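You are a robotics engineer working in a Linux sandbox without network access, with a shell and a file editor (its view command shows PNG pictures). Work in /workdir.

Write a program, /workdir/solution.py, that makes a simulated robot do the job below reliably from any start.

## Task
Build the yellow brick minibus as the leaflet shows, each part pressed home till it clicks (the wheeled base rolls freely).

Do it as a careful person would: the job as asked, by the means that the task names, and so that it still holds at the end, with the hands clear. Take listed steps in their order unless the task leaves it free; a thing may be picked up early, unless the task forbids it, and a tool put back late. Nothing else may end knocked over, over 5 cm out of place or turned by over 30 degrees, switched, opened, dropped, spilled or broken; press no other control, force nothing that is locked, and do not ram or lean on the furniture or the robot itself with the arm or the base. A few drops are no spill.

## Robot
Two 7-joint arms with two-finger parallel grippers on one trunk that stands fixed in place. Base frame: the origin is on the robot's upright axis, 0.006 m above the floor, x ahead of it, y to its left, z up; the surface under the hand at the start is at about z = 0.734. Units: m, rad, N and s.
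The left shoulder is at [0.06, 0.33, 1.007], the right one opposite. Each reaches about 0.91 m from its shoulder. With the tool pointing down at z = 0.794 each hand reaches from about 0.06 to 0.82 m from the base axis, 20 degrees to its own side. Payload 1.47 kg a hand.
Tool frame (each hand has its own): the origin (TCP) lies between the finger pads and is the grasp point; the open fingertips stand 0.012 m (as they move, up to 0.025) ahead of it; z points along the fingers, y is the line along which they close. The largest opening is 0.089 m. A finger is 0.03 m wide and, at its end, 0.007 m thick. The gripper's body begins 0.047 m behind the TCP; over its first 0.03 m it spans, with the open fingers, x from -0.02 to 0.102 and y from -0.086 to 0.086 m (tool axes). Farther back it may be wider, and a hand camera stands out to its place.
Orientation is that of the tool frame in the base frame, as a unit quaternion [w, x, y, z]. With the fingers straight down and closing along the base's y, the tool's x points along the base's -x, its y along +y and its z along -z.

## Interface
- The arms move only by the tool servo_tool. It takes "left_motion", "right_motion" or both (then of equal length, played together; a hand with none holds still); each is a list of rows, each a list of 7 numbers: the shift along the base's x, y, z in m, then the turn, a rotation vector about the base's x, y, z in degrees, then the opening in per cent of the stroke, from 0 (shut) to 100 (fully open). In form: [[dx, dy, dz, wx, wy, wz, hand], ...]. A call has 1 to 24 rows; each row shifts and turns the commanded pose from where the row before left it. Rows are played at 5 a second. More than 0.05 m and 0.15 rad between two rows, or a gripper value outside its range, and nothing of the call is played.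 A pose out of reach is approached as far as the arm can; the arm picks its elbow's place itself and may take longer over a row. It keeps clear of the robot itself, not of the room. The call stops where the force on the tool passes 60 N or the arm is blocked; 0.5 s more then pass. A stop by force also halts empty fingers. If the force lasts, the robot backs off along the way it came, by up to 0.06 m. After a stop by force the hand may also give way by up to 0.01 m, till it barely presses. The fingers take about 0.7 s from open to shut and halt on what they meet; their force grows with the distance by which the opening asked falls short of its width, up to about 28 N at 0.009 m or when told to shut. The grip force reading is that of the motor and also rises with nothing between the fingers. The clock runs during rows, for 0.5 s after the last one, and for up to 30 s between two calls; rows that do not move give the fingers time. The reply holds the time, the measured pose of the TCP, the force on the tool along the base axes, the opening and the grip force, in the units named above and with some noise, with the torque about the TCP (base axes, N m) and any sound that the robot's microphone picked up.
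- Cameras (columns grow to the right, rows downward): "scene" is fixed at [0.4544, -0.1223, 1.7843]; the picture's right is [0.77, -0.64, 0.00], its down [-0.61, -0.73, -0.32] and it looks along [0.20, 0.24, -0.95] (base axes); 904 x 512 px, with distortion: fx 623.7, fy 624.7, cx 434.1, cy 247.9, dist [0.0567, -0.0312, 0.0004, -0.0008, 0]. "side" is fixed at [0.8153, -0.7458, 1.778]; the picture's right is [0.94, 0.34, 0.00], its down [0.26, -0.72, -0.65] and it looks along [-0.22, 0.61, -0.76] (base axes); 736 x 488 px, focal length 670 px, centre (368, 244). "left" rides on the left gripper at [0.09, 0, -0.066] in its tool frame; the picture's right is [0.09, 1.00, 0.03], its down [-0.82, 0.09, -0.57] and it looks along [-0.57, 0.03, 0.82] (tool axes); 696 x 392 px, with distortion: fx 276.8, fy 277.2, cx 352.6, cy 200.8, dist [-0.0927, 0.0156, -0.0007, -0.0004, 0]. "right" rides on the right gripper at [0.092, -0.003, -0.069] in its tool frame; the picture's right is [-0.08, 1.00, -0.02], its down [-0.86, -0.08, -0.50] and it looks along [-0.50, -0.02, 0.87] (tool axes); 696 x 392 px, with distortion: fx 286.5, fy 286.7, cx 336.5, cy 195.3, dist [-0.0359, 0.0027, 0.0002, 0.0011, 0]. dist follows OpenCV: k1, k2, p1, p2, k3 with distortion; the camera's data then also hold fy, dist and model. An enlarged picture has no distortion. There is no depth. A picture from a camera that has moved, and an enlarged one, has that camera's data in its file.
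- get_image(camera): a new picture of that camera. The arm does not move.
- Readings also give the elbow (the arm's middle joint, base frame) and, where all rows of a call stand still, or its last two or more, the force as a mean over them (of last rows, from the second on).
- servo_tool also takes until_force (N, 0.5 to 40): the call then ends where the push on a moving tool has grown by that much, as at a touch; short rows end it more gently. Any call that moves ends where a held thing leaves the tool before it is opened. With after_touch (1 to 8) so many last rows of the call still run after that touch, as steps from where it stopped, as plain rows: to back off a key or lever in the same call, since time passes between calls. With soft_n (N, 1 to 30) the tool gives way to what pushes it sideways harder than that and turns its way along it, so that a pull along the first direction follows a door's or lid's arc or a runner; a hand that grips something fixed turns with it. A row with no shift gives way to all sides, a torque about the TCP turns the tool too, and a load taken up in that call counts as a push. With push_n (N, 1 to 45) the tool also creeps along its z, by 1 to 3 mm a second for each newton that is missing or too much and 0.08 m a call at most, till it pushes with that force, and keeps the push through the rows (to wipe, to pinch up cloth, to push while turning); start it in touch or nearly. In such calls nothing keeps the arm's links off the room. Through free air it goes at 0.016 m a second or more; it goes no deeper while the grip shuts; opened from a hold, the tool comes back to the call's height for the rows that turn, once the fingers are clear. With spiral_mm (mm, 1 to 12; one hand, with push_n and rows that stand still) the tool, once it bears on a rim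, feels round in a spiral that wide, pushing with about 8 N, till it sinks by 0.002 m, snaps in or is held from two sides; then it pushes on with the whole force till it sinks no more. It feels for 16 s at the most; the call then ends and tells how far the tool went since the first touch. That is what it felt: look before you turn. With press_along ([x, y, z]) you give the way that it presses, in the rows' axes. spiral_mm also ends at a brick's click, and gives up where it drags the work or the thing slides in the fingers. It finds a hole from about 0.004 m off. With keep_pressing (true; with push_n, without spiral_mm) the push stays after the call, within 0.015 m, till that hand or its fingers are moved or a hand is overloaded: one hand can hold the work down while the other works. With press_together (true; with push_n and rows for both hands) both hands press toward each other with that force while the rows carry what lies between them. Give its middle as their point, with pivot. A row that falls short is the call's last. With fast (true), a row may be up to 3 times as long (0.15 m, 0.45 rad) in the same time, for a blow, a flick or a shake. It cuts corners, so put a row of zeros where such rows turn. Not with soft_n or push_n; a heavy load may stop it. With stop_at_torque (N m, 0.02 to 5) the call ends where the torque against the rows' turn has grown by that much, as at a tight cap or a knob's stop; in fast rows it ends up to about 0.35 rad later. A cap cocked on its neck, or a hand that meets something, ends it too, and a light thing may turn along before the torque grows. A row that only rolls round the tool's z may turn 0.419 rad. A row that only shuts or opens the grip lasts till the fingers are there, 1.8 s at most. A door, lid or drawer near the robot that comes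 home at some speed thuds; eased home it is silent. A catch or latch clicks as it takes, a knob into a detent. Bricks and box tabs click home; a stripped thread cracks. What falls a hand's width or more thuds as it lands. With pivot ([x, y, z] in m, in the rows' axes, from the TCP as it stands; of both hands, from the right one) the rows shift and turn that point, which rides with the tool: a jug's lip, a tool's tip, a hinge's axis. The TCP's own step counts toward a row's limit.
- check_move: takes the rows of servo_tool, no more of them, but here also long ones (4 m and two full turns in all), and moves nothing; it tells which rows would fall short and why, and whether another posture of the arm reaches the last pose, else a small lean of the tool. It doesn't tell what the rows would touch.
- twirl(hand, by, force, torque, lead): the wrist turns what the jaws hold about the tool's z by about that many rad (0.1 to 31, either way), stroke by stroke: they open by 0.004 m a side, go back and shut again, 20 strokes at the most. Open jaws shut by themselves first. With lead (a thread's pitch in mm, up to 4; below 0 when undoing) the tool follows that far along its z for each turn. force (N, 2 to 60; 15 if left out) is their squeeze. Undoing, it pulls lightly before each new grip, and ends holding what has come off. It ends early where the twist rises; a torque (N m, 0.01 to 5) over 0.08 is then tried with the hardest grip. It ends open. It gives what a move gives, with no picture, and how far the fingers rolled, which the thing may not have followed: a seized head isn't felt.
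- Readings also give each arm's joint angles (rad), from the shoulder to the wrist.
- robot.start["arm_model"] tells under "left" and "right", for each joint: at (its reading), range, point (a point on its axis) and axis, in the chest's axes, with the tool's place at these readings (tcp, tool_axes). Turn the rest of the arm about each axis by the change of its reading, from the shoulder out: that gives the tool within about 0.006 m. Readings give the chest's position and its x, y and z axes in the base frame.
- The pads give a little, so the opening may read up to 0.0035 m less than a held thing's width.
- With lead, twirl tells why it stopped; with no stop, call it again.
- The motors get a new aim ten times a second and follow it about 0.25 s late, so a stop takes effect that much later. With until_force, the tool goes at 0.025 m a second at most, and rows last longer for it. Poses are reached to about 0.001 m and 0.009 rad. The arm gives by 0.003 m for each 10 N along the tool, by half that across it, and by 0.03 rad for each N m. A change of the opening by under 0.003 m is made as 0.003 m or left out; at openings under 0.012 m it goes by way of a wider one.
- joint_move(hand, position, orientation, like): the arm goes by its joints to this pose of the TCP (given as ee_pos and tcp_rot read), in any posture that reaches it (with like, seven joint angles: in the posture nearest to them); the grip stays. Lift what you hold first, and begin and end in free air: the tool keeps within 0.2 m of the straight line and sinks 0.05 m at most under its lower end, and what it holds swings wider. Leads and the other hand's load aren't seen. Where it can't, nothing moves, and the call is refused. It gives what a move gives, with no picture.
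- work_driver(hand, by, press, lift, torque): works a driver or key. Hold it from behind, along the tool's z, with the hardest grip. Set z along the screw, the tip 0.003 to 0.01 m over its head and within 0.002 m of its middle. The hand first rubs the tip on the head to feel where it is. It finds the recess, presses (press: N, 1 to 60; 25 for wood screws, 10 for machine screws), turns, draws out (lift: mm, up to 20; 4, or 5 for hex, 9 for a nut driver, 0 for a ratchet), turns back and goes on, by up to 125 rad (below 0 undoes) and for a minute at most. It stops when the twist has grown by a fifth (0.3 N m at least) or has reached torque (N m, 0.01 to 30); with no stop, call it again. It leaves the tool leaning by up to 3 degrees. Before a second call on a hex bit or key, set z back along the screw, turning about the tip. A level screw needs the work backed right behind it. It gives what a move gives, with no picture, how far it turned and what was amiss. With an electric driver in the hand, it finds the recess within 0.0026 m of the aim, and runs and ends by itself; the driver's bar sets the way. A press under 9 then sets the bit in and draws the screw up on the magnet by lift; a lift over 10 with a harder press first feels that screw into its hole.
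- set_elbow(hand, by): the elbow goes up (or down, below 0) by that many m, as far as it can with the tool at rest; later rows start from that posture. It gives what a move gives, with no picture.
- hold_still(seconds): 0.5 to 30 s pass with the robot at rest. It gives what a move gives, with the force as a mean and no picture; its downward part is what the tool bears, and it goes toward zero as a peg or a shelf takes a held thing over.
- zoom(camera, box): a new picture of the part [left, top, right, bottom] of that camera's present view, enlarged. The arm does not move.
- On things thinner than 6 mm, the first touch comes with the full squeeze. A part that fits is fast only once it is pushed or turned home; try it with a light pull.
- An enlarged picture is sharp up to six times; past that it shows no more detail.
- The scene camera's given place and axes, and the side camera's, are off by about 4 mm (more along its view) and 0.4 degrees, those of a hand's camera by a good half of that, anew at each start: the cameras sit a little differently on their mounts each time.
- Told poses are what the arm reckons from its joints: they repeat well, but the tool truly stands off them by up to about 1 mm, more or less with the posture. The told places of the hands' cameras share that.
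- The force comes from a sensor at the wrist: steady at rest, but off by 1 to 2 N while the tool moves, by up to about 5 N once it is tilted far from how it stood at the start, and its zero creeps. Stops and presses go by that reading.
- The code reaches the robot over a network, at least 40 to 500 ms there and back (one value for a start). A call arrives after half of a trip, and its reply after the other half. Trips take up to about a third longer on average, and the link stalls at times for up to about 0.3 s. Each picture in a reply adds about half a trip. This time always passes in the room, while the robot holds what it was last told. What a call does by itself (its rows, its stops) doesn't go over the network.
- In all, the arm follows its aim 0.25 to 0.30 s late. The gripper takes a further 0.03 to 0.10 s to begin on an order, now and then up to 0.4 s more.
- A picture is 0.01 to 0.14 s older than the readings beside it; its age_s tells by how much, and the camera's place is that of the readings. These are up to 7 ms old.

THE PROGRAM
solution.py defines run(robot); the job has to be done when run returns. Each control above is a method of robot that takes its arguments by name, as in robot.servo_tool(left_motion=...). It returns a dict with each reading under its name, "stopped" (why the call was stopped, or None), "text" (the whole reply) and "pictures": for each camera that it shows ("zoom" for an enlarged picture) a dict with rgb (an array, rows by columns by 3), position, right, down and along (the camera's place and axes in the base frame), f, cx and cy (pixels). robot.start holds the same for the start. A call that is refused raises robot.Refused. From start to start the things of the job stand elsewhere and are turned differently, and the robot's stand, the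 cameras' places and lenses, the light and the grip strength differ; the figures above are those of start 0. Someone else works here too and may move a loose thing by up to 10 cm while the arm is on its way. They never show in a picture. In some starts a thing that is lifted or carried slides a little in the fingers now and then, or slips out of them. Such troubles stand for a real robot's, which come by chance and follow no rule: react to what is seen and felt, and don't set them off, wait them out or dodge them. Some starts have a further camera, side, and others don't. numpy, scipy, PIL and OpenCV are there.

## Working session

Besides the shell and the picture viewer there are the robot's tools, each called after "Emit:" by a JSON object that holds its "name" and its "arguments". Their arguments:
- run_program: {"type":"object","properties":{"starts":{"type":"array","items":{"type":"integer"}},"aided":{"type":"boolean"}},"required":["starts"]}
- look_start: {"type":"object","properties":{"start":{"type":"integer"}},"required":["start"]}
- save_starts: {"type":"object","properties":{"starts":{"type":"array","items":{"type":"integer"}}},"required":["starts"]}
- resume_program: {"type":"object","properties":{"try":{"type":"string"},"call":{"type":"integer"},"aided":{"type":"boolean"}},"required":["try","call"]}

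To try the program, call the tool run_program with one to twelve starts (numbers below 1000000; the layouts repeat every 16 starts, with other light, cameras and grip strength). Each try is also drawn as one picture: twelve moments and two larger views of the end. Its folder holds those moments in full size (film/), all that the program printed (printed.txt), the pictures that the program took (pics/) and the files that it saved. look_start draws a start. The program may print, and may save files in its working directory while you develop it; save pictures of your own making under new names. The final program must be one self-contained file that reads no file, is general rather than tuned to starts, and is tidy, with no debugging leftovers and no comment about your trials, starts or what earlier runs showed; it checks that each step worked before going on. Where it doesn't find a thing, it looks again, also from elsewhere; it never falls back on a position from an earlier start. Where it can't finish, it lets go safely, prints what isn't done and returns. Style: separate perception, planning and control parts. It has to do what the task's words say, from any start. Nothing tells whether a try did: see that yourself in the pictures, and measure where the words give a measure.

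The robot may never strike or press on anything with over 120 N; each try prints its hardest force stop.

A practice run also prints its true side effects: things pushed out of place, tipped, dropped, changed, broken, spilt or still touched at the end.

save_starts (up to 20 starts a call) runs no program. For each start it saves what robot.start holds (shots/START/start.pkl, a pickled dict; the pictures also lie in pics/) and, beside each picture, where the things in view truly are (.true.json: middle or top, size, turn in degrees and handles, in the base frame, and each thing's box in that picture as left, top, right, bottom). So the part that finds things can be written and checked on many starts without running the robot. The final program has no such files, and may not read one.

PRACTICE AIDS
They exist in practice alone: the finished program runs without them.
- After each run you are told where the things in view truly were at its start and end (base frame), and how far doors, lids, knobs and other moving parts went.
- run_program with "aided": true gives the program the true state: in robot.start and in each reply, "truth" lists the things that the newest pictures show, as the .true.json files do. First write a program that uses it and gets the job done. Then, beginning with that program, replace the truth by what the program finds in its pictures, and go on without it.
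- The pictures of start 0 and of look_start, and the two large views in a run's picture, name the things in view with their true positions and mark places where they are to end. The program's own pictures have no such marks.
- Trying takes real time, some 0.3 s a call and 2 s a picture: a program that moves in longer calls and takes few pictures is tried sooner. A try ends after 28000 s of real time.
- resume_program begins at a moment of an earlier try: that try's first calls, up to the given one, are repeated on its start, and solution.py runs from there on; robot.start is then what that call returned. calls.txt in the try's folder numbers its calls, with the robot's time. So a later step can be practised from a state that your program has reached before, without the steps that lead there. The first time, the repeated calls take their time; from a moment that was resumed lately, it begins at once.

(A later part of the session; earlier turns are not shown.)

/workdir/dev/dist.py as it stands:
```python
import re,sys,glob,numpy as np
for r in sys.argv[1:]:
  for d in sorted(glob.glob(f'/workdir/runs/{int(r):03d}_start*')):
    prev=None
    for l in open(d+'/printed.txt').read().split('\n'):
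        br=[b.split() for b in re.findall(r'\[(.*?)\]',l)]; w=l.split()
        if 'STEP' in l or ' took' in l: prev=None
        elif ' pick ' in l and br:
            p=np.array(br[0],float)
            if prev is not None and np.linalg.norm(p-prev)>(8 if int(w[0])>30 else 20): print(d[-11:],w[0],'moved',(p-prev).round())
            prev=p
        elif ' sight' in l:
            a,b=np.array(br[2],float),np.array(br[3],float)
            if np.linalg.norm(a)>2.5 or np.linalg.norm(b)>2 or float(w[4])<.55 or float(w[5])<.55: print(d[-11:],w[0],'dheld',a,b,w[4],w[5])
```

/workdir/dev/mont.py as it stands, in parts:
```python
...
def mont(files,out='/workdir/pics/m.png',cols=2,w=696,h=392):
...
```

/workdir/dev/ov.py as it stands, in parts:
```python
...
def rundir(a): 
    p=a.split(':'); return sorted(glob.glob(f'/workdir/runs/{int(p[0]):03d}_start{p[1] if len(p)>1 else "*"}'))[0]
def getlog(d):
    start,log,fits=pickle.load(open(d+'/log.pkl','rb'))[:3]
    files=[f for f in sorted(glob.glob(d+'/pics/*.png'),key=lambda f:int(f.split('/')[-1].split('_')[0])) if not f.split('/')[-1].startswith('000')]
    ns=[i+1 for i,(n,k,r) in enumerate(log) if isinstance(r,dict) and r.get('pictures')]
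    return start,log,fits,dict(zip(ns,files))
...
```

Emit:
{"name": "run_program", "arguments": {"starts": [32,33,34,35,39,43,45,46,47]}}

```text
start 32: the program ran to its end; ended at 128 s after 46 calls; force stops 0; side effects: none; picture: runs/022_start32/film.png
truly, at the start (base frame, m): dark grey wheeled base middle [0.63, 0.183, 0.752], turned -72.0 degrees; yellow two-by-four brick middle [0.804, -0.136, 0.75], turned -51.0 degrees; yellow two-by-four brick middle [0.557, 0.521, 0.75], turned -7.0 degrees; white two-by-four brick middle [0.665, 0.002, 0.75], turned 59.0 degrees; yellow two-by-four sloped brick middle [0.703, 0.508, 0.75], turned 50.0 degrees; blue one-by-four window frame middle [0.719, -0.115, 0.759], turned -135.0 degrees; blue one-by-two window frame middle [0.599, 0.005, 0.759], turned -158.0 degrees; blue one-by-two window frame middle [0.532, 0.389, 0.759], turned 0.0 degrees; blue one-by-four window frame middle [0.667, -0.113, 0.759], turned 86.0 degrees; yellow two-by-four brick middle [0.582, -0.094, 0.75], turned 96.0 degrees; white two-by-four brick middle [0.738, -0.209, 0.75], turned 171.0 degrees; yellow two-by-four brick middle [0.608, 0.367, 0.75], turned 176.0 degrees; orange round brick middle [0.542, 0.454, 0.75], turned 59.0 degrees; left brick tray middle [0.701, -0.107, 0.742], turned -86.0 degrees; toy wheel middle [0.607, 0.124, 0.748], turned to 0.0 degrees (shut 0.0, open 360.0); toy wheel middle [0.683, 0.149, 0.748], turned to 0.0 degrees (shut 0.0, open 360.0)
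truly, at the end (base frame, m): dark grey wheeled base middle [0.424, 0.001, 0.752], turned -90.0 degrees; yellow two-by-four brick middle [0.804, -0.136, 0.75], turned -51.0 degrees; yellow two-by-four brick middle [0.557, 0.521, 0.75], turned -7.0 degrees; white two-by-four brick middle [0.665, 0.002, 0.75], turned 59.0 degrees; yellow two-by-four sloped brick middle [0.703, 0.508, 0.75], turned 50.0 degrees; blue one-by-four window frame middle [0.719, -0.115, 0.759], turned -135.0 degrees; blue one-by-two window frame middle [0.599, 0.005, 0.759], turned -158.0 degrees; blue one-by-two window frame middle [0.532, 0.389, 0.759], turned 0.0 degrees; blue one-by-four window frame middle [0.667, -0.113, 0.759], turned 86.0 degrees; yellow two-by-four brick middle [0.582, -0.094, 0.75], turned 96.0 degrees; white two-by-four brick middle [0.738, -0.209, 0.75], turned 171.0 degrees; yellow two-by-four brick middle [0.608, 0.367, 0.75], turned 176.0 degrees; orange round brick middle [0.542, 0.454, 0.75], turned 59.0 degrees; toy wheel middle [0.464, 0.05, 0.748], turned to 2.3 degrees (shut 0.0, open 360.0); toy wheel middle [0.384, 0.05, 0.748], turned to -3.7 degrees (shut 0.0, open 360.0); toy wheel middle [0.465, -0.048, 0.748], turned to -1.6 degrees (shut 0.0, open 360.0)
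truly, parts that move: toy wheel turns from 0 (shut) to 360 (open) degrees: 0 at the start, 0 to 0 on the way, 0 at the end; toy wheel turns from 0 (shut) to 360 (open) degrees: 0 at the start, 0 to 0 on the way, 0 at the end; toy wheel turns from 0 (shut) to 360 (open) degrees: 0 at the start, 0 to 0 on the way, 0 at the end; toy wheel turns from 0 (shut) to 360 (open) degrees: 0 at the start, 0 to 0 on the way, 0 at the end; toy wheel turns from 0 (shut) to 360 (open) degrees: 0 at the start, 0 to 0 on the way, 0 at the end; toy wheel turns from 0 (shut) to 360 (open) degrees: -0 at the start, -0 to -0 on the way, -0 at the end; toy wheel turns from 0 (shut) to 360 (open) degrees: 2 at the start, 2 to 2 on the way, 2 at the end; toy wheel turns from 0 (shut) to 360 (open) degrees: 0.4 at the start, 0.4 to 0.4 on the way, 0.4 at the end

start 33: the program ran to its end; ended at 82 s after 31 calls; force stops 0; side effects: none; picture: runs/022_start33/film.png
truly, at the start (base frame, m): dark grey wheeled base middle [0.72, 0.135, 0.758], turned 110.0 degrees; yellow two-by-four brick middle [0.63, -0.265, 0.755], turned -64.0 degrees; yellow two-by-four brick middle [0.695, -0.17, 0.755], turned 105.0 degrees; white two-by-four brick middle [0.579, 0.521, 0.755], turned 116.0 degrees; yellow two-by-four sloped brick middle [0.621, -0.055, 0.755], turned 177.0 degrees; blue one-by-four window frame middle [0.678, 0.514, 0.765], turned -78.0 degrees; blue one-by-two window frame middle [0.601, 0.304, 0.765], turned 42.0 degrees; blue one-by-two window frame middle [0.592, -0.219, 0.765], turned 14.0 degrees; blue one-by-four window frame middle [0.638, 0.414, 0.765], turned 75.0 degrees; yellow two-by-four brick middle [0.563, 0.39, 0.755], turned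 100.0 degrees; white two-by-four brick middle [0.623, 0.536, 0.755], turned 117.0 degrees; yellow two-by-four brick middle [0.712, 0.307, 0.755], turned 14.0 degrees; orange round brick middle [0.605, -0.166, 0.755], turned -96.0 degrees
truly, at the end (base frame, m): dark grey wheeled base middle [0.449, 0.0, 0.758], turned 90.0 degrees; yellow two-by-four brick middle [0.63, -0.265, 0.755], turned -64.0 degrees; yellow two-by-four brick middle [0.695, -0.17, 0.755], turned 105.0 degrees; white two-by-four brick middle [0.579, 0.521, 0.755], turned 116.0 degrees; yellow two-by-four sloped brick middle [0.621, -0.055, 0.755], turned 177.0 degrees; blue one-by-four window frame middle [0.678, 0.514, 0.765], turned -78.0 degrees; blue one-by-two window frame middle [0.601, 0.304, 0.765], turned 42.0 degrees; blue one-by-two window frame middle [0.592, -0.219, 0.765], turned 14.0 degrees; blue one-by-four window frame middle [0.638, 0.414, 0.765], turned 75.0 degrees; yellow two-by-four brick middle [0.563, 0.39, 0.755], turned 100.0 degrees; white two-by-four brick middle [0.623, 0.536, 0.755], turned 117.0 degrees; yellow two-by-four brick middle [0.712, 0.307, 0.755], turned 14.0 degrees; orange round brick middle [0.605, -0.166, 0.755], turned -96.0 degrees; toy wheel middle [0.408, 0.048, 0.754], turned to 0.1 degrees (shut 0.0, open 360.0); toy wheel middle [0.488, 0.049, 0.754], turned to 1.1 degrees (shut 0.0, open 360.0); toy wheel middle [0.409, -0.05, 0.754], turned to 4.3 degrees (shut 0.0, open 360.0)
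truly, parts that move: toy wheel turns from 0 (shut) to 360 (open) degrees: 0 at the start, 0 to 0 on the way, 0 at the end; toy wheel turns from 0 (shut) to 360 (open) degrees: 0 at the start, -0.8 to 0 on the way, -0.8 at the end; toy wheel turns from 0 (shut) to 360 (open) degrees: 0 at the start, -1.3 to 0 on the way, -1.3 at the end; toy wheel turns from 0 (shut) to 360 (open) degrees: 0 at the start, 0 to 0 on the way, 0 at the end; toy wheel turns from 0 (shut) to 360 (open) degrees: 0.5 at the start, 0.5 to 0.5 on the way, 0.5 at the end; toy wheel turns from 0 (shut) to 360 (open) degrees: 0.5 at the start, 0.5 to 0.5 on the way, 0.5 at the end; toy wheel turns from 0 (shut) to 360 (open) degrees: -1.3 at the start, -1.3 to -1.3 on the way, -1.3 at the end; toy wheel turns from 0 (shut) to 360 (open) degrees: -0.8 at the start, -0.8 to -0.8 on the way, -0.8 at the end

start 34: the program ran to its end; ended at 670 s after 434 calls; force stops 1, the hardest at 62 N; side effects: none; picture: runs/022_start34/film.png
truly, at the start (base frame, m): dark grey wheeled base middle [0.69, 0.113, 0.764], turned 74.0 degrees; yellow two-by-four brick middle [0.525, 0.446, 0.762], turned 143.0 degrees; yellow two-by-four brick middle [0.646, 0.258, 0.762], turned -173.0 degrees; white two-by-four brick middle [0.696, -0.218, 0.762], turned -59.0 degrees; yellow two-by-four sloped brick middle [0.782, -0.143, 0.762], turned -12.0 degrees; blue one-by-four window frame middle [0.647, 0.378, 0.771], turned 125.0 degrees; blue one-by-two window frame middle [0.687, 0.313, 0.771], turned -155.0 degrees; blue one-by-two window frame middle [0.635, -0.286, 0.771], turned 36.0 degrees; blue one-by-four window frame middle [0.592, 0.482, 0.771], turned 91.0 degrees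; yellow two-by-four brick middle [0.524, 0.36, 0.762], turned 64.0 degrees; white two-by-four brick middle [0.611, 0.553, 0.758], turned 6.0 degrees; yellow two-by-four brick middle [0.688, -0.311, 0.762], turned 18.0 degrees; orange round brick middle [0.609, -0.217, 0.762], turned -90.0 degrees; toy wheel middle [0.665, 0.172, 0.76], turned to 0.0 degrees (shut 0.0, open 360.0); toy wheel middle [0.637, 0.078, 0.76], turned to 0.0 degrees (shut 0.0, open 360.0); left brick tray middle [0.628, 0.386, 0.754], turned -81.0 degrees
truly, at the end (base frame, m): dark grey wheeled base middle [0.447, 0.051, 0.764], turned 90.0 degrees; yellow two-by-four brick middle [0.464, 0.083, 0.79], turned 90.0 degrees; yellow two-by-four brick middle [0.646, 0.258, 0.762], turned -173.0 degrees; white two-by-four brick middle [0.447, 0.035, 0.79], turned 0.0 degrees; yellow two-by-four sloped brick middle [0.447, 0.003, 0.79], turned -90.0 degrees; blue one-by-four window frame middle [0.448, 0.107, 0.818], turned 180.0 degrees; blue one-by-two window frame middle [0.424, 0.065, 0.823], turned 91.0 degrees; blue one-by-two window frame middle [0.472, -0.223, 0.767], turned 14.0 degrees; blue one-by-four window frame middle [0.592, 0.482, 0.771], turned 91.0 degrees; yellow two-by-four brick middle [0.524, 0.36, 0.762], turned 64.0 degrees; white two-by-four brick middle [0.611, 0.553, 0.758], turned 6.0 degrees; yellow two-by-four brick middle [0.432, 0.083, 0.79], turned 90.0 degrees; orange round brick middle [0.609, -0.217, 0.762], turned -90.0 degrees; left brick tray middle [0.628, 0.386, 0.754], turned -81.0 degrees; toy wheel middle [0.407, 0.1, 0.76], turned to -3.9 degrees (shut 0.0, open 360.0)
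truly, parts that move: toy wheel turns from 0 (shut) to 360 (open) degrees: 0 at the start, 0 to 0 on the way, 0 at the end; toy wheel turns from 0 (shut) to 360 (open) degrees: 0 at the start, 0 to 0 on the way, 0 at the end; toy wheel turns from 0 (shut) to 360 (open) degrees: 0 at the start, 0 to 0 on the way, 0 at the end; toy wheel turns from 0 (shut) to 360 (open) degrees: 0 at the start, 0 to 0 on the way, 0 at the end; toy wheel turns from 0 (shut) to 360 (open) degrees: -0.5 at the start, -0.5 to -0.5 on the way, -0.5 at the end; toy wheel turns from 0 (shut) to 360 (open) degrees: 2.4 at the start, 2.4 to 2.4 on the way, 2.4 at the end; toy wheel turns from 0 (shut) to 360 (open) degrees: -0.2 at the start, -0.2 to -0.2 on the way, -0.2 at the end; toy wheel turns from 0 (shut) to 360 (open) degrees: -0.5 at the start, -0.5 to -0.5 on the way, -0.5 at the end

start 35: the program ran to its end; ended at 783 s after 440 calls; force stops 1, the hardest at 60 N; side effects: none; picture: runs/022_start35/film.png
truly, at the start (base frame, m): dark grey wheeled base middle [0.666, 0.071, 0.766], turned -42.0 degrees; yellow two-by-four brick middle [0.627, 0.356, 0.764], turned -86.0 degrees; yellow two-by-four brick middle [0.627, -0.14, 0.764], turned -92.0 degrees; white two-by-four brick middle [0.726, -0.179, 0.764], turned 172.0 degrees; yellow two-by-four sloped brick middle [0.691, 0.423, 0.764], turned -33.0 degrees; blue one-by-four window frame middle [0.759, 0.419, 0.773], turned 80.0 degrees; blue one-by-two window frame middle [0.674, 0.242, 0.773], turned -15.0 degrees; blue one-by-two window frame middle [0.575, -0.285, 0.773], turned 174.0 degrees; blue one-by-four window frame middle [0.709, 0.311, 0.773], turned -3.0 degrees; yellow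 two-by-four brick middle [0.814, 0.354, 0.764], turned 152.0 degrees; white two-by-four brick middle [0.731, 0.254, 0.764], turned 115.0 degrees; yellow two-by-four brick middle [0.627, -0.332, 0.764], turned -50.0 degrees; orange round brick middle [0.594, -0.219, 0.764], turned 148.0 degrees; toy wheel middle [0.603, 0.074, 0.762], turned to -0.0 degrees (shut 0.0, open 360.0); toy wheel middle [0.656, 0.134, 0.762], turned to -0.0 degrees (shut 0.0, open 360.0); right brick tray middle [0.703, -0.241, 0.756], turned -105.0 degrees
truly, at the end (base frame, m): dark grey wheeled base middle [0.459, -0.001, 0.766], turned -91.0 degrees; yellow two-by-four brick middle [0.476, 0.031, 0.792], turned -91.0 degrees; yellow two-by-four brick middle [0.444, 0.031, 0.792], turned -91.0 degrees; white two-by-four brick middle [0.459, -0.017, 0.792], turned 179.0 degrees; yellow two-by-four sloped brick middle [0.458, -0.049, 0.792], turned -91.0 degrees; blue one-by-four window frame middle [0.459, -0.025, 0.82], turned -1.0 degrees; blue one-by-two window frame middle [0.435, 0.016, 0.82], turned -91.0 degrees; blue one-by-two window frame middle [0.483, 0.015, 0.82], turned -91.0 degrees; blue one-by-four window frame middle [0.46, 0.055, 0.82], turned -1.0 degrees; yellow two-by-four brick middle [0.459, -0.017, 0.849], turned 179.0 degrees; white two-by-four brick middle [0.459, 0.015, 0.849], turned -1.0 degrees; yellow two-by-four brick middle [0.46, 0.047, 0.849], turned -1.0 degrees; orange round brick middle [0.459, -0.017, 0.869], turned 179.0 degrees
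truly, parts that move: toy wheel turns from 0 (shut) to 360 (open) degrees: -0 at the start, -0 to -0 on the way, -0 at the end; toy wheel turns from 0 (shut) to 360 (open) degrees: -0 at the start, -0 to -0 on the way, -0 at the end; toy wheel turns from 0 (shut) to 360 (open) degrees: -0 at the start, -0 to -0 on the way, -0 at the end; toy wheel turns from 0 (shut) to 360 (open) degrees: -0 at the start, -0 to -0 on the way, -0 at the end; toy wheel turns from 0 (shut) to 360 (open) degrees: 2 at the start, 2 to 2 on the way, 2 at the end; toy wheel turns from 0 (shut) to 360 (open) degrees: 3.8 at the start, 3.8 to 3.8 on the way, 3.8 at the end; toy wheel turns from 0 (shut) to 360 (open) degrees: 1.4 at the start, 1.4 to 1.4 on the way, 1.4 at the end; toy wheel turns from 0 (shut) to 360 (open) degrees: 3.8 at the start, 3.8 to 3.8 on the way, 3.8 at the end

start 39: the program ran to its end; ended at 531 s after 323 calls; force stops 0; side effects: none; picture: runs/022_start39/film.png
truly, at the start (base frame, m): dark grey wheeled base middle [0.631, 0.064, 0.761], turned 79.0 degrees; yellow two-by-four brick middle [0.532, 0.453, 0.759], turned -111.0 degrees; yellow two-by-four brick middle [0.633, 0.272, 0.759], turned -26.0 degrees; white two-by-four brick middle [0.661, -0.145, 0.759], turned -71.0 degrees; yellow two-by-four sloped brick middle [0.519, -0.175, 0.759], turned -65.0 degrees; blue one-by-four window frame middle [0.667, 0.47, 0.769], turned 136.0 degrees; blue one-by-two window frame middle [0.592, 0.447, 0.769], turned 127.0 degrees; blue one-by-two window frame middle [0.53, -0.31, 0.769], turned 29.0 degrees; blue one-by-four window frame middle [0.59, 0.375, 0.769], turned 94.0 degrees; yellow two-by-four brick middle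 [0.653, 0.339, 0.759], turned 104.0 degrees; white two-by-four brick middle [0.522, 0.349, 0.759], turned 73.0 degrees; yellow two-by-four brick middle [0.637, -0.299, 0.759], turned 11.0 degrees; orange round brick middle [0.508, -0.276, 0.759], turned 98.0 degrees; left brick tray middle [0.634, 0.353, 0.751], turned -95.0 degrees; toy wheel middle [0.601, 0.12, 0.757], turned to 0.0 degrees (shut 0.0, open 360.0); toy wheel middle [0.68, 0.105, 0.757], turned to 0.0 degrees (shut 0.0, open 360.0)
truly, at the end (base frame, m): 
truly, parts that move: toy wheel turns from 0 (shut) to 360 (open) degrees: 0 at the start, 0 to 0 on the way, 0 at the end; toy wheel turns from 0 (shut) to 360 (open) degrees: 0 at the start, 0 to 0 on the way, 0 at the end; toy wheel turns from 0 (shut) to 360 (open) degrees: 0 at the start, 0 to 0 on the way, 0 at the end; toy wheel turns from 0 (shut) to 360 (open) degrees: 0 at the start, 0 to 0 on the way, 0 at the end; toy wheel turns from 0 (shut) to 360 (open) degrees: 0 at the start, 0 to 0 on the way, 0 at the end; toy wheel turns from 0 (shut) to 360 (open) degrees: 0.9 at the start, 0.9 to 0.9 on the way, 0.9 at the end; toy wheel turns from 0 (shut) to 360 (open) degrees: 2.6 at the start, 2.6 to 2.6 on the way, 2.6 at the end; toy wheel turns from 0 (shut) to 360 (open) degrees: -2.1 at the start, -2.1 to -2.1 on the way, -2.1 at the end

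start 43: the program ran to its end; ended at 878 s after 456 calls; force stops 0; side effects: none; picture: runs/022_start43/film.png
truly, at the start (base frame, m): dark grey wheeled base middle [0.671, 0.045, 0.75], turned 69.0 degrees; yellow two-by-four brick middle [0.709, 0.319, 0.748], turned -49.0 degrees; yellow two-by-four brick middle [0.605, 0.422, 0.748], turned -138.0 degrees; white two-by-four brick middle [0.525, -0.106, 0.748], turned -101.0 degrees; yellow two-by-four sloped brick middle [0.699, -0.156, 0.748], turned -35.0 degrees; blue one-by-four window frame middle [0.693, 0.504, 0.753], turned -8.0 degrees; blue one-by-two window frame middle [0.59, -0.314, 0.757], turned 0.0 degrees; blue one-by-two window frame middle [0.579, 0.253, 0.757], turned 78.0 degrees; blue one-by-four window frame middle [0.555, -0.255, 0.757], turned 19.0 degrees; yellow two-by-four brick middle [0.607, -0.109, 0.748], turned 74.0 degrees; white two-by-four brick middle [0.682, 0.455, 0.748], turned 78.0 degrees; yellow two-by-four brick middle [0.657, -0.237, 0.748], turned 4.0 degrees; orange round brick middle [0.618, 0.357, 0.748], turned -153.0 degrees; toy wheel middle [0.651, 0.105, 0.746], turned to -0.0 degrees (shut 0.0, open 360.0); toy wheel middle [0.616, 0.014, 0.746], turned to -0.0 degrees (shut 0.0, open 360.0); toy wheel middle [0.726, 0.076, 0.746], turned to -0.0 degrees (shut 0.0, open 360.0)
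truly, at the end (base frame, m): dark grey wheeled base middle [0.43, 0.064, 0.75], turned 91.0 degrees; yellow two-by-four brick middle [0.447, 0.033, 0.776], turned -89.0 degrees; yellow two-by-four brick middle [0.429, 0.08, 0.833], turned 1.0 degrees; white two-by-four brick middle [0.43, 0.08, 0.776], turned 1.0 degrees; yellow two-by-four sloped brick middle [0.429, 0.112, 0.776], turned 91.0 degrees; blue one-by-four window frame middle [0.429, 0.088, 0.804], turned -179.0 degrees; blue one-by-two window frame middle [0.454, 0.049, 0.805], turned 91.0 degrees; blue one-by-two window frame middle [0.406, 0.048, 0.804], turned -89.0 degrees; blue one-by-four window frame middle [0.431, 0.008, 0.804], turned 1.0 degrees; yellow two-by-four brick middle [0.431, 0.016, 0.833], turned 1.0 degrees; white two-by-four brick middle [0.43, 0.048, 0.833], turned 1.0 degrees; yellow two-by-four brick middle [0.415, 0.032, 0.776], turned -89.0 degrees; orange round brick middle [0.429, 0.08, 0.852], turned -179.0 degrees; crayons middle [0.361, -0.74, 0.741], turned -11.0 degrees; toy wheel middle [0.389, 0.113, 0.746], turned to -9.5 degrees (shut 0.0, open 360.0); clay middle [0.468, -0.773, 0.742], turned -92.0 degrees
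truly, parts that move: toy wheel turns from 0 (shut) to 360 (open) degrees: -0 at the start, -0 to -0 on the way, -0 at the end; toy wheel turns from 0 (shut) to 360 (open) degrees: -0 at the start, -0 to -0 on the way, -0 at the end; toy wheel turns from 0 (shut) to 360 (open) degrees: -0 at the start, -0 to -0 on the way, -0 at the end; toy wheel turns from 0 (shut) to 360 (open) degrees: -0 at the start, -0 to -0 on the way, -0 at the end; toy wheel turns from 0 (shut) to 360 (open) degrees: 0.2 at the start, 0.2 to 0.2 on the way, 0.2 at the end; toy wheel turns from 0 (shut) to 360 (open) degrees: 0.6 at the start, 0.6 to 0.6 on the way, 0.6 at the end; toy wheel turns from 0 (shut) to 360 (open) degrees: 1.5 at the start, 1.5 to 1.5 on the way, 1.5 at the end; toy wheel turns from 0 (shut) to 360 (open) degrees: -0.6 at the start, -0.6 to -0.6 on the way, -0.6 at the end

start 45: the program ran to its end; ended at 46 s after 13 calls; force stops 0; side effects: none; picture: runs/022_start45/film.png
truly, at the start (base frame, m): dark grey wheeled base middle [0.632, -0.01, 0.768], turned 129.0 degrees; yellow two-by-four brick middle [0.538, -0.176, 0.765], turned 132.0 degrees; yellow two-by-four brick middle [0.662, 0.407, 0.765], turned -69.0 degrees; white two-by-four brick middle [0.649, -0.176, 0.765], turned -90.0 degrees; yellow two-by-four sloped brick middle [0.785, 0.323, 0.765], turned 141.0 degrees; blue one-by-four window frame middle [0.717, 0.427, 0.775], turned 136.0 degrees; blue one-by-two window frame middle [0.624, 0.239, 0.775], turned -164.0 degrees; blue one-by-two window frame middle [0.465, -0.308, 0.775], turned 80.0 degrees; blue one-by-four window frame middle [0.71, 0.199, 0.775], turned 151.0 degrees; yellow two-by-four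 brick middle [0.588, -0.308, 0.765], turned -157.0 degrees; white two-by-four brick middle [0.595, 0.286, 0.765], turned 165.0 degrees; yellow two-by-four brick middle [0.712, 0.282, 0.765], turned -71.0 degrees; orange round brick middle [0.499, -0.204, 0.765], turned -43.0 degrees; toy wheel middle [0.57, 0.003, 0.764], turned to 0.0 degrees (shut 0.0, open 360.0); toy wheel middle [0.633, 0.053, 0.764], turned to 0.0 degrees (shut 0.0, open 360.0); right brick tray middle [0.605, -0.26, 0.758], turned -104.0 degrees
truly, at the end (base frame, m): dark grey wheeled base middle [0.632, -0.01, 0.768], turned 129.0 degrees; yellow two-by-four brick middle [0.538, -0.176, 0.765], turned 132.0 degrees; yellow two-by-four brick middle [0.662, 0.407, 0.765], turned -69.0 degrees; white two-by-four brick middle [0.649, -0.176, 0.765], turned -90.0 degrees; yellow two-by-four sloped brick middle [0.785, 0.323, 0.765], turned 141.0 degrees; blue one-by-four window frame middle [0.717, 0.427, 0.775], turned 136.0 degrees; blue one-by-two window frame middle [0.624, 0.239, 0.775], turned -164.0 degrees; blue one-by-two window frame middle [0.465, -0.308, 0.775], turned 80.0 degrees; blue one-by-four window frame middle [0.71, 0.199, 0.775], turned 151.0 degrees; yellow two-by-four brick middle [0.588, -0.308, 0.765], turned -157.0 degrees; white two-by-four brick middle [0.595, 0.286, 0.765], turned 165.0 degrees; yellow two-by-four brick middle [0.712, 0.282, 0.765], turned -71.0 degrees; orange round brick middle [0.499, -0.204, 0.765], turned -43.0 degrees; toy wheel middle [0.633, 0.053, 0.764], turned to 0.0 degrees (shut 0.0, open 360.0); toy wheel middle [0.57, 0.003, 0.764], turned to 0.0 degrees (shut 0.0, open 360.0); toy wheel middle [0.694, -0.023, 0.764], turned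 to 0.0 degrees (shut 0.0, open 360.0)
truly, parts that move: toy wheel turns from 0 (shut) to 360 (open) degrees: 0 at the start, 0 to 0 on the way, 0 at the end; toy wheel turns from 0 (shut) to 360 (open) degrees: 0 at the start, 0 to 0 on the way, 0 at the end; toy wheel turns from 0 (shut) to 360 (open) degrees: 0 at the start, 0 to 0 on the way, 0 at the end; toy wheel turns from 0 (shut) to 360 (open) degrees: 0 at the start, 0 to 0 on the way, 0 at the end

start 46: the program ran to its end; ended at 689 s after 413 calls; force stops 0; side effects: none; picture: runs/022_start46/film.png
truly, at the start (base frame, m): 
truly, at the end (base frame, m): 
truly, parts that move: toy wheel turns from 0 (shut) to 360 (open) degrees: -0 at the start, -0 to -0 on the way, -0 at the end; toy wheel turns from 0 (shut) to 360 (open) degrees: -0 at the start, -0 to -0 on the way, -0 at the end; toy wheel turns from 0 (shut) to 360 (open) degrees: -0 at the start, -0 to -0 on the way, -0 at the end; toy wheel turns from 0 (shut) to 360 (open) degrees: -0 at the start, -0 to -0 on the way, -0 at the end; toy wheel turns from 0 (shut) to 360 (open) degrees: -0.4 at the start, -0.4 to -0.4 on the way, -0.4 at the end; toy wheel turns from 0 (shut) to 360 (open) degrees: -3.6 at the start, -3.6 to -3.6 on the way, -3.6 at the end; toy wheel turns from 0 (shut) to 360 (open) degrees: 1.1 at the start, 1.1 to 1.1 on the way, 1.1 at the end; toy wheel turns from 0 (shut) to 360 (open) degrees: -0.3 at the start, -0.3 to -0.3 on the way, -0.3 at the end

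start 47: the program ran to its end; ended at 50 s after 13 calls; force stops 0; side effects: none; picture: runs/022_start47/film.png
truly, at the start (base frame, m): dark grey wheeled base middle [0.735, 0.144, 0.767], turned 123.0 degrees; yellow two-by-four brick middle [0.772, 0.008, 0.764], turned -22.0 degrees; yellow two-by-four brick middle [0.666, 0.525, 0.764], turned 156.0 degrees; white two-by-four brick middle [0.749, 0.432, 0.764], turned -78.0 degrees; yellow two-by-four sloped brick middle [0.728, -0.094, 0.764], turned -22.0 degrees; blue one-by-four window frame middle [0.638, 0.332, 0.774], turned 62.0 degrees; blue one-by-two window frame middle [0.72, 0.369, 0.774], turned 111.0 degrees; blue one-by-two window frame middle [0.645, -0.183, 0.774], turned 138.0 degrees; blue one-by-four window frame middle [0.665, 0.438, 0.774], turned -152.0 degrees; yellow two-by-four brick middle [0.803, 0.432, 0.764], turned 101.0 degrees; white two-by-four brick middle [0.652, -0.044, 0.764], turned -116.0 degrees; yellow two-by-four brick middle [0.612, 0.48, 0.764], turned -171.0 degrees; orange round brick middle [0.651, -0.13, 0.764], turned 24.0 degrees; toy wheel middle [0.675, 0.163, 0.763], turned to -0.0 degrees (shut 0.0, open 360.0); toy wheel middle [0.729, 0.081, 0.763], turned to -0.0 degrees (shut 0.0, open 360.0); right brick tray middle [0.737, -0.111, 0.757], turned -92.0 degrees
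truly, at the end (base frame, m): dark grey wheeled base middle [0.735, 0.144, 0.767], turned 123.0 degrees; yellow two-by-four brick middle [0.772, 0.008, 0.764], turned -22.0 degrees; yellow two-by-four brick middle [0.666, 0.525, 0.764], turned 156.0 degrees; white two-by-four brick middle [0.749, 0.432, 0.764], turned -78.0 degrees; yellow two-by-four sloped brick middle [0.728, -0.094, 0.764], turned -22.0 degrees; blue one-by-four window frame middle [0.638, 0.332, 0.774], turned 62.0 degrees; blue one-by-two window frame middle [0.72, 0.369, 0.774], turned 111.0 degrees; blue one-by-two window frame middle [0.645, -0.183, 0.774], turned 138.0 degrees; blue one-by-four window frame middle [0.665, 0.438, 0.774], turned -152.0 degrees; yellow two-by-four brick middle [0.803, 0.432, 0.764], turned 101.0 degrees; white two-by-four brick middle [0.652, -0.044, 0.764], turned -116.0 degrees; yellow two-by-four brick middle [0.612, 0.48, 0.764], turned -171.0 degrees; orange round brick middle [0.651, -0.13, 0.764], turned 24.0 degrees; toy wheel middle [0.742, 0.207, 0.763], turned to -0.0 degrees (shut 0.0, open 360.0); toy wheel middle [0.675, 0.163, 0.763], turned to -0.0 degrees (shut 0.0, open 360.0); toy wheel middle [0.796, 0.125, 0.763], turned to -0.0 degrees (shut 0.0, open 360.0)
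truly, parts that move: toy wheel turns from 0 (shut) to 360 (open) degrees: -0 at the start, -0 to -0 on the way, -0 at the end; toy wheel turns from 0 (shut) to 360 (open) degrees: -0 at the start, -0 to -0 on the way, -0 at the end; toy wheel turns from 0 (shut) to 360 (open) degrees: -0 at the start, -0 to -0 on the way, -0 at the end; toy wheel turns from 0 (shut) to 360 (open) degrees: -0 at the start, -0 to -0 on the way, -0 at the end
```

```bash
cd /workdir; python3 dev/sm.py 22; python3 dev/dist.py 22; for s in 32 33 45 47; do echo == $s; grep -v '^ *$' runs/022_start$s/printed.txt | grep -v '^  *File\|^    \|\^' | cut -c1-230; done
```

```text
022_start32: l0.2/w64 {45 126 SETBACK the views of the base disagree} {real 235 cpu 40}
022_start33: l1.7/w64 {30 82 SETBACK the left arm stopped on its way} {real 204 cpu 35}
022_start34: l1.3/w64 |S0@57 r1.9/w64... P31. g2.6 P54 C=32 g0.3 |S1@96 l5.1/w64... P28. g2.9 P54 C=35 g0.1 |S2@136 r3.0/w64... P28. g2.8 P54 C=30 g0.2 |S3@176 r7.2/w64... P30. g2.9 P54 C <@211 stopped in row 1 (right hand): the force on the tool passed its limit at 62>=1 g0.1 |S4@215 l2.0/w64... P28 C=19 g-0.3 |S5@249 l2.7/w16... P14. g3.7 P24 g3.5 P24 g3.6 P24 g3.5 P24 {314 485 SETBACK the small window does not go home} |S5@325 r3.3/w16. {335 516 SETBACK the small window met something on its way down} |S5@352 r2.9/w16. {362 560 SETBACK the small window met something on its way down} |S5@379 r2.9/w16. {389 604 SETBACK the small window met something on its way down} |S5@406 r2.9/w16. {416 647 SETBACK the small window met something on its way down} {real 1108 cpu 111}
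022_start35: l0.9/w64 |S0@53 {59 143 SETBACK the fingers did not get hold of the yellow brick} |S0@68 r0.6/w64... P31 C=24 g-0.0 |S1@93 l4.1/w64... P28. g2.4 P54 C <@129 stopped in row 1 (left hand): the force on the tool passed its limit at 60 >=0 g0.0 |S2@133 r5.2/w64... P31. g1.3 P54 C=20 g0.4 |S3@172 l3.1/w64... P27 C=1 g-0.1 |S4@200 l2.8/w64... P28 C=19 g-0.1 |S5@233 l2.4/w16... P14 C=6 g0.5 |S6@255 r3.1/w16... P14 C=5 g0.0 |S7@278 l2.4/w64... P28 C=13 g-0.7 |S8@302 r9.1*/w64 l4.1/w64... P28 C=16 g-0.4 |S9@351 l4.3/w64... P28 C=14 g-0.6 |S10@374 l10.4*/w32 l1.2/w64... P28 C=19 g-0.4 |S11@413 r0.5/w32... P28 C=16 g-0.1 {real 1237 cpu 83}
022_start39: l0.6/w64 |S0@57 r0.6/w32... P31 C=24 g0.3 |S1@82 l4.2/w64... P27. g0.9 P54 C=31 g-0.0 |S2@122 l2.8/w64... P28 C=24 g0.0 |S3@146 r3.9/w64... P28 C=21 g0.1 |S4@172 l2.0/w64... P28 C=11 g-0.3 |S5@205 l2.6/w16... P14 C=7 g0.7 |S6@227 r3.6/w16... P14 C=6 g0.8 |S7@250 {255 445 SETBACK the wide window is not where it was} |S7@266 {269 463 SETBACK the wide window is not where it was} |S7@280 {283 480 SETBACK the wide window is not where it was} |S7@294 {297 498 SETBACK the wide window is not where it was} |S7@308 {311 516 SETBACK the wide window is not where it was} {real 868 cpu 90}
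022_start43: r1.9/w64 |S0@57 l1.3/w64... P31 C=28 g0.2 |S1@83 r5.0/w64... P28. g2.6 P54 C=37 g-0.4 |S2@124 r6.0/w64... P27... P28... P28. g1.8 P54 C=24 g-0.1 |S3@185 r3.6/w64... P27. g2.8 P54 C=32 g0.1 |S4@224 r3.4/w64... P28 C=18 g-0.1 |S5@256 r2.3/w16... P14... P14 C=6 g0.6 |S6@287 l3.6/w16... P14 C=8 g0.2 |S7@311 l2.5/w64... P28 C=13 g-0.1 |S8@336 r6.6/w64... P28 C=17 g0.1 |S9@373 l8.5/w64... P28 C=11 g0.3 |S10@406 l4.0/w64... P28 C=20 g-0.3 |S11@430 l0.4/w32... P28 C=18 g0.2 {real 1375 cpu 98}
022_start45: {12 43 SETBACK the wheeled base is not where it was} {real 190 cpu 54}
022_start46: l1.0/w64 |S0@52 l0.8/w32... P31 C=25 g0.4 |S1@76 l3.8/w64... P27 C=23 g-0.1 |S2@100 l3.4/w64... P27 C=27 g0.2 |S3@124 r8.9*/w64 r8.1*/w64 r8.1*/w64 {163 302 SETBACK no good hold of the yellow slope} |S3@172 r8.1*/w64 r8.1*/w64 r8.1*/w64 {210 379 SETBACK no good hold of the yellow slope} |S3@219 r8.1*/w64 r8.1*/w64 r8.1*/w64 {257 451 SETBACK no good hold of the yellow slope} |S3@266 r8.1*/w64 l5.0/w64... P28 C=24 g0.0 |S4@303 r3.4/w64... P28 C=13 g-0.5 |S5@337 r2.8/w16... P14 C=13 g0.5 |S6@360 l3.3/w16... P14. g3.9 P24 g2.6(q0.32) {396 673 SETBACK the small window is not on its studs} |S6@405 {405 676 SETBACK no small window is to be seen} {real 1084 cpu 107}
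022_start47: {12 44 SETBACK the wheeled base is not where it was} {real 147 cpu 38}
022_start34 334 dheld [-0.24 -0.17  0.  ] [0.2 0.6 0.3] 0.53 0.69
022_start35 117 dheld [ 0.12 -0.22 -3.03] [ 0.2 -2.2  0.4] 0.74 0.71
022_start35 157 dheld [ 3.41  0.14 -4.31] [ 0.1  5.2 -0.2] 0.66 0.72
022_start35 424 dheld [-0.81 -0.23  1.39] [ 0.3 -0.1  3.1] 0.61 0.69
022_start39 66 dheld [-0.56  0.19  0.11] [-0.1  0.1  0.3] 0.58 0.53
022_start39 93 dheld [0.39 0.19 2.89] [-0.   4.   0.2] 0.71 0.67
022_start39 106 dheld [-0.24  0.15 -4.65] [-0.  -2.5  0. ] 0.70 0.69
022_start39 238 dheld [-0.71 -0.39 -0.  ] [-0. -0.  0.] 0.52 0.77
022_start39 241 dheld [ 0.85 -0.01  0.  ] [-0.3  0.2 -0.2] 0.51 0.75
022_start39 243 dheld [-0.17 -0.07  0.  ] [-0.   0.1 -0.1] 0.54 0.77
022_start43 169 dheld [-0.06  0.1  -1.66] [ 0.1 -3.2  0. ] 0.59 0.67
022_start43 266 dheld [-0.71  0.44 -0.01] [ 0.   0.4 -0.4] 0.52 0.76
022_start43 269 dheld [ 1.08 -0.19  0.  ] [-0.1 -0.1  0.1] 0.52 0.70
== 32
 11     8   find_bus 0.6239877525567104 [638.1 181.2 765.6] h107.6 t0.8
 11     8   detect ['yellow br 0.72', 'yellow br 0.72', 'yellow br 0.70', 'yellow sl 0.73', 'yellow br 0.68', 'wide wind 0.68', 'wide wind 0.67', 'white bri 0.63', 'small win 0.72', 'white bri 0.61', 'small win 0.68', 'orange ro 0
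 11     8   pick left cost 0.2 direct True w 64 open 82 at [638.1 181.2 765.6] h107.6 t0.0 grasp [ 0.  0. 12.] h180.0 t0.0
 13    48   detect ['wheeled b 0.68']
 13    48   pick left cost 0.2 direct True w 64 open 82 at [631.  181.7 759.8] h107.6 t0.0 grasp [ 0.  0. 12.] h180.0 t0.0
 17    60   took w 63.7 err [0.1  0.24 0.02][-0.28  0.2  -0.18] F [ 0.1  0.2 -0.2]
 33    96   mount [ 0.53  1.51 -0.12][ 0.26  0.06 -0.03] base [424.1   0.3 760.1] h90.0 t0.1 misfit 1.12 5
 45   126   mount [-0.06  2.44 -1.87][-0.13  0.28 -0.26] base [425.2   1.5 759.5] h90.3 t0.1 misfit 3.34 5
 45   126 SETBACK the views of the base disagree
Traceback (most recent call last):
<run_path>.Setback: the views of the base disagree
real 235 cpu 40
== 33
 11     8   find_bus 0.6592714782810063 [722.4 132.8 766.2] h-70.1 t0.6
 11     8   detect ['yellow br 0.75', 'yellow br 0.75', 'yellow br 0.72', 'yellow br 0.72', 'yellow sl 0.76', 'white bri 0.68', 'wide wind 0.69', 'white bri 0.66', 'small win 0.74', 'wide wind 0.72', 'orange ro 0.76', 'small win 0
 11     8   pick left cost 1.7 direct True w 64 open 82 at [722.4 132.8 766.2] h-70.1 t0.0 grasp [-3.6  0.  15.2] h0.0 t15.0
 13    46   detect ['wheeled b 0.69']
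 13    46   pick left cost 1.7 direct True w 64 open 82 at [720.  135.4 768.2] h109.2 t0.0 grasp [ 3.6 -0.  15.2] h180.0 t15.0
 17    55   took w 63.7 err [ 0.73  0.02 -0.84][-0.01 -0.34 -0.05] F [-0.3  0.1 -0.3]
 30    82 SETBACK the left arm stopped on its way
Traceback (most recent call last):
<run_path>.Setback: the left arm stopped on its way
real 204 cpu 35
== 45
  9     7   find_bus 0.6710510991639806 [628.1   0.9 773.3] h128.9 t0.6
  9     7   detect ['yellow br 0.74', 'yellow br 0.75', 'yellow br 0.74', 'yellow br 0.73', 'white bri 0.70', 'wide wind 0.71', 'wide wind 0.72', 'yellow sl 0.73', 'white bri 0.66', 'small win 0.73', 'orange ro 0.72', 'small win 0
  9     7   pick left cost 0.8 direct True w 64 open 82 at [628.1   0.9 773.3] h128.9 t0.0 grasp [ 0.  0. 12.] h180.0 t0.0
 11    43   detect []
 12    43   detect []
 12    43 SETBACK the wheeled base is not where it was
Traceback (most recent call last):
<run_path>.Setback: the wheeled base is not where it was
real 190 cpu 54
== 47
  9     8   find_bus 0.5834749173272455 [734.8 146.9 769.8] h-57.3 t1.3
  9     8   detect ['yellow br 0.72', 'yellow br 0.73', 'yellow br 0.71', 'yellow br 0.71', 'wide wind 0.71', 'yellow sl 0.73', 'white bri 0.66', 'white bri 0.66', 'small win 0.71', 'orange ro 0.71', 'wide wind 0.59', 'small win 0
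  9     8   pick left cost 1.6 direct True w 64 open 82 at [734.8 146.9 769.8] h-57.3 t0.0 grasp [-3.6  0.  15.2] h0.0 t15.0
 11    44   detect []
 12    44   detect []
 12    44 SETBACK the wheeled base is not where it was
Traceback (most recent call last):
<run_path>.Setback: the wheeled base is not where it was
real 147 cpu 38Traceback (most recent call last):
  File "/workdir/dev/dist.py", line 9, in <module>
    p=np.array(br[0],float)
ValueError: could not convert string to float: 'Thing(BASE,'
```

```bash
cd /workdir
cat dev/t_lib.py; cat dev/ov.py; cat dev/mont.py; ls runs/022_start45 runs/022_start45/pics
```

```text
import sys,glob,pickle,time,json
sys.path.insert(0,'/workdir/dev')
from mont import mont
for _f in sorted(glob.glob('/workdir/dev/p[0-9]_*.py')): exec(compile(open(_f).read(),_f,'exec'))
np.set_printoptions(precision=3,suppress=True,linewidth=200)
def kindof(n):
    if 'wheel' in n and 'base' not in n or 'tray' in n: return None
    return BASE if 'wheeled base' in n else SLOPE if 'slop' in n else ROUND if 'round' in n else YELLOW if 'yellow two' in n else WHITE if 'white two' in n else WIDE_WINDOW if 'one-by-four' in n else SMALL_WINDOW if 'one-by-two' in n else None
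def true_things(T):
    o=[]
    for t in T:
        k=kindof(t['name'])
        if k: o.append(Thing(k,pose([*t['centre'][:2],t['foot_top_z'][1]-.0043-k.height/2],turn(Z*np.radians(t['yaw']-(90 if k is SLOPE else 0))))))
    return o
def overlay(pic,items,screens=(),im=None):
    im=pic.rgb.astype('uint8').copy() if im is None else im
    for it in items:
        sh,T,lab=(shape_of(it.kind),it.pose,f'{it.kind.name[:8]} {it.quality:.2f}') if isinstance(it,Thing) else it
        e=shown_edges(pic,sh,T,screens)
        for u,v in np.rint(pic.project(apply(T,e.points))).astype(int): im[v,u]=(255,0,255)
        u=pic.project(T[:3,3])
        if lab and np.abs(u).max()<2000: cv2.putText(im,lab,(int(u[0])-30,int(u[1])-20),0,0.4,(0,255,255),1)
    return im
KINDS=[BASE,YELLOW,WHITE,SLOPE,WIDE_WINDOW,SMALL_WINDOW,ROUND]
def compare(found,true):
    for f in found:
        t=min(true,key=lambda t:length(t.position-f.position)); s=t.kind.symmetry
        print(f'  {f.kind.name[:12]:12} q {f.quality:.2f} e {f.evidence:5.2f}', 'OK ' if t.kind is f.kind and length(t.position-f.position)<.03 and f.upright else 'BAD', ((f.position-t.position)*1000).round(1), round(wrap((heading(f.pose)-heading(t.pose))*s)/s/DEG,1))
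def undist(c,s=1):
    K=np.array([[c['f'],0,c['cx']-.5],[0,c.get('fy',c['f']),c['cy']-.5],[0,0,1]]); N=np.array([[c['f']*s,0,c['cx']*s-.5],[0,c['f']*s,c['cy']*s-.5],[0,0,1]])
    h,w=c['rgb'].shape[:2]; m=cv2.initUndistortRectifyMap(K,np.array(c.get('dist',np.zeros(5))),None,N,(int(w*s),int(h*s)),cv2.CV_32FC1)
    return dict(c,rgb=cv2.remap(c['rgb'],*m,cv2.INTER_CUBIC),f=c['f']*s,cx=c['cx']*s,cy=c['cy']*s)
def load(png):
    d=json.load(open(png[:-4]+'.json')); d['rgb']=cv2.imread(png)[...,::-1]; return d
"""ov.py RUN[_startN] n n ... [-r raw]: overlays of logged fits -> pics/m.png"""
from t_lib import *
def rundir(a): 
    p=a.split(':'); return sorted(glob.glob(f'/workdir/runs/{int(p[0]):03d}_start{p[1] if len(p)>1 else "*"}'))[0]
def getlog(d):
    start,log,fits=pickle.load(open(d+'/log.pkl','rb'))[:3]
    files=[f for f in sorted(glob.glob(d+'/pics/*.png'),key=lambda f:int(f.split('/')[-1].split('_')[0])) if not f.split('/')[-1].startswith('000')]
    ns=[i+1 for i,(n,k,r) in enumerate(log) if isinstance(r,dict) and r.get('pictures')]
    return start,log,fits,dict(zip(ns,files))
def getpic(files,fits,n):
    p=Picture(load(files[n]),np.eye(4))
    for m,P,items in fits:
        if m==n: p.pose=P; p.eye=P[:3,3]
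    return p
if __name__=='__main__':
    d=rundir(sys.argv[1]); start,log,fits,files=getlog(d); out=[]; K={k.name:k for k in KINDS}
    for n in [int(a) for a in sys.argv[2:] if a.isdigit()]:
        p=getpic(files,fits,n); its=[]
        for m,P,items in fits:
            if m==n and '-r' not in sys.argv: its+=[(shape_of(K[k]) if isinstance(k,str) else bus_shape(tuple(LEAFLET[i] for i in k)),T,f'{q:.2f}') for k,T,q in items]
        im=p.rgb.astype('uint8').copy()
        for it in its: overlay(p,[it],[o[0].solids[0].moved(o[1]) for o in its if o is not it and o[0] is not it[0]],im)
        cv2.putText(im,str(n),(5,18),0,0.6,(0,255,255),2); out.append(im)
    if len(out)>4: mont(out,cols=3,w=580,h=327)
    else: mont(out,cols=min(2,len(out)))
import sys,glob,os,numpy as np,cv2
from PIL import Image
def mont(files,out='/workdir/pics/m.png',cols=2,w=696,h=392):
    ims=[]
    for f in files:
        a=np.array(Image.open(f).convert('RGB')) if isinstance(f,str) else f.copy()
        s=min(w/a.shape[1],h/a.shape[0]); a=cv2.resize(a,(int(a.shape[1]*s),int(a.shape[0]*s)),interpolation=cv2.INTER_AREA)
        c=np.zeros((h,w,3),'uint8'); c[:a.shape[0],:a.shape[1]]=a
        if isinstance(f,str): cv2.putText(c,os.path.basename(f)[:-4],(5,15),0,0.5,(255,0,255),1)
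        ims.append(c)
    while len(ims)%cols: ims.append(np.zeros((h,w,3),'uint8'))
    Image.fromarray(np.vstack([np.hstack(ims[i:i+cols]) for i in range(0,len(ims),cols)])).save(out)
if __name__=='__main__':
    d=glob.glob(f'/workdir/runs/{int(sys.argv[1]):03d}_*')[0]
    fs=[]
    for n in sys.argv[2:]:
        fs+=sorted(glob.glob(f'{d}/pics/{int(n):03d}_*.png')) if n.isdigit() else sorted(glob.glob(f'{d}/{n}'))
    if len(fs)>6: mont(fs,cols=3,w=500,h=282)
    else: mont(fs)
runs/022_start45:
calls.txt
film
film.png
log.pkl
pics
printed.txt
solution.py

runs/022_start45/pics:
000_left.json
000_left.png
000_right.json
000_right.png
000_scene.json
000_scene.png
000_side.json
000_side.png
004_zoom.json
004_zoom.png
005_zoom.json
005_zoom.png
006_zoom.json
006_zoom.png
007_zoom.json
007_zoom.png
008_zoom.json
008_zoom.png
009_zoom.json
009_zoom.png
010_zoom.json
010_zoom.png
013_zoom.json
013_zoom.png
014_zoom.json
014_zoom.png
015_scene.json
015_scene.png
```

```bash
cd /workdir/dev; cat > t7.py <<'E'
from ov import *
out=[]
for a,n in (('22:45',11),('22:47',11),('22:39',254),('22:39',255)):
    start,log,fits,files=getlog(rundir(a)); out.append(files[n])
mont(out)
E
python3 t7.py; grep -A7 'STEP 7' ../runs/022_start39/printed.txt | head -9 | cut -c1-250
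```

```text
250   437 STEP 7 windscreen
250   437   pick left cost 1.5 direct True w 64 open 82 at [667.4 470.3 767. ] h136.4 t0.0 grasp [ 0.   0.  22.8] h-90.0 t0.0
254   445   detect []
255   445   detect ['yellow br 0.69']
255   445 SETBACK the wide window is not where it was
266   452   detect ['yellow br 0.72', 'yellow br 0.74', 'white bri 0.69', 'wide wind 0.69', 'orange ro 0.68']
266   452 STEP 7 windscreen
266   452   pick left cost 1.5 direct True w 64 open 82 at [667.1 468.6 765.8] h136.4 t0.0 grasp [ 0.   0.  22.8] h-90.0 t0.0
268   463   detect []
```

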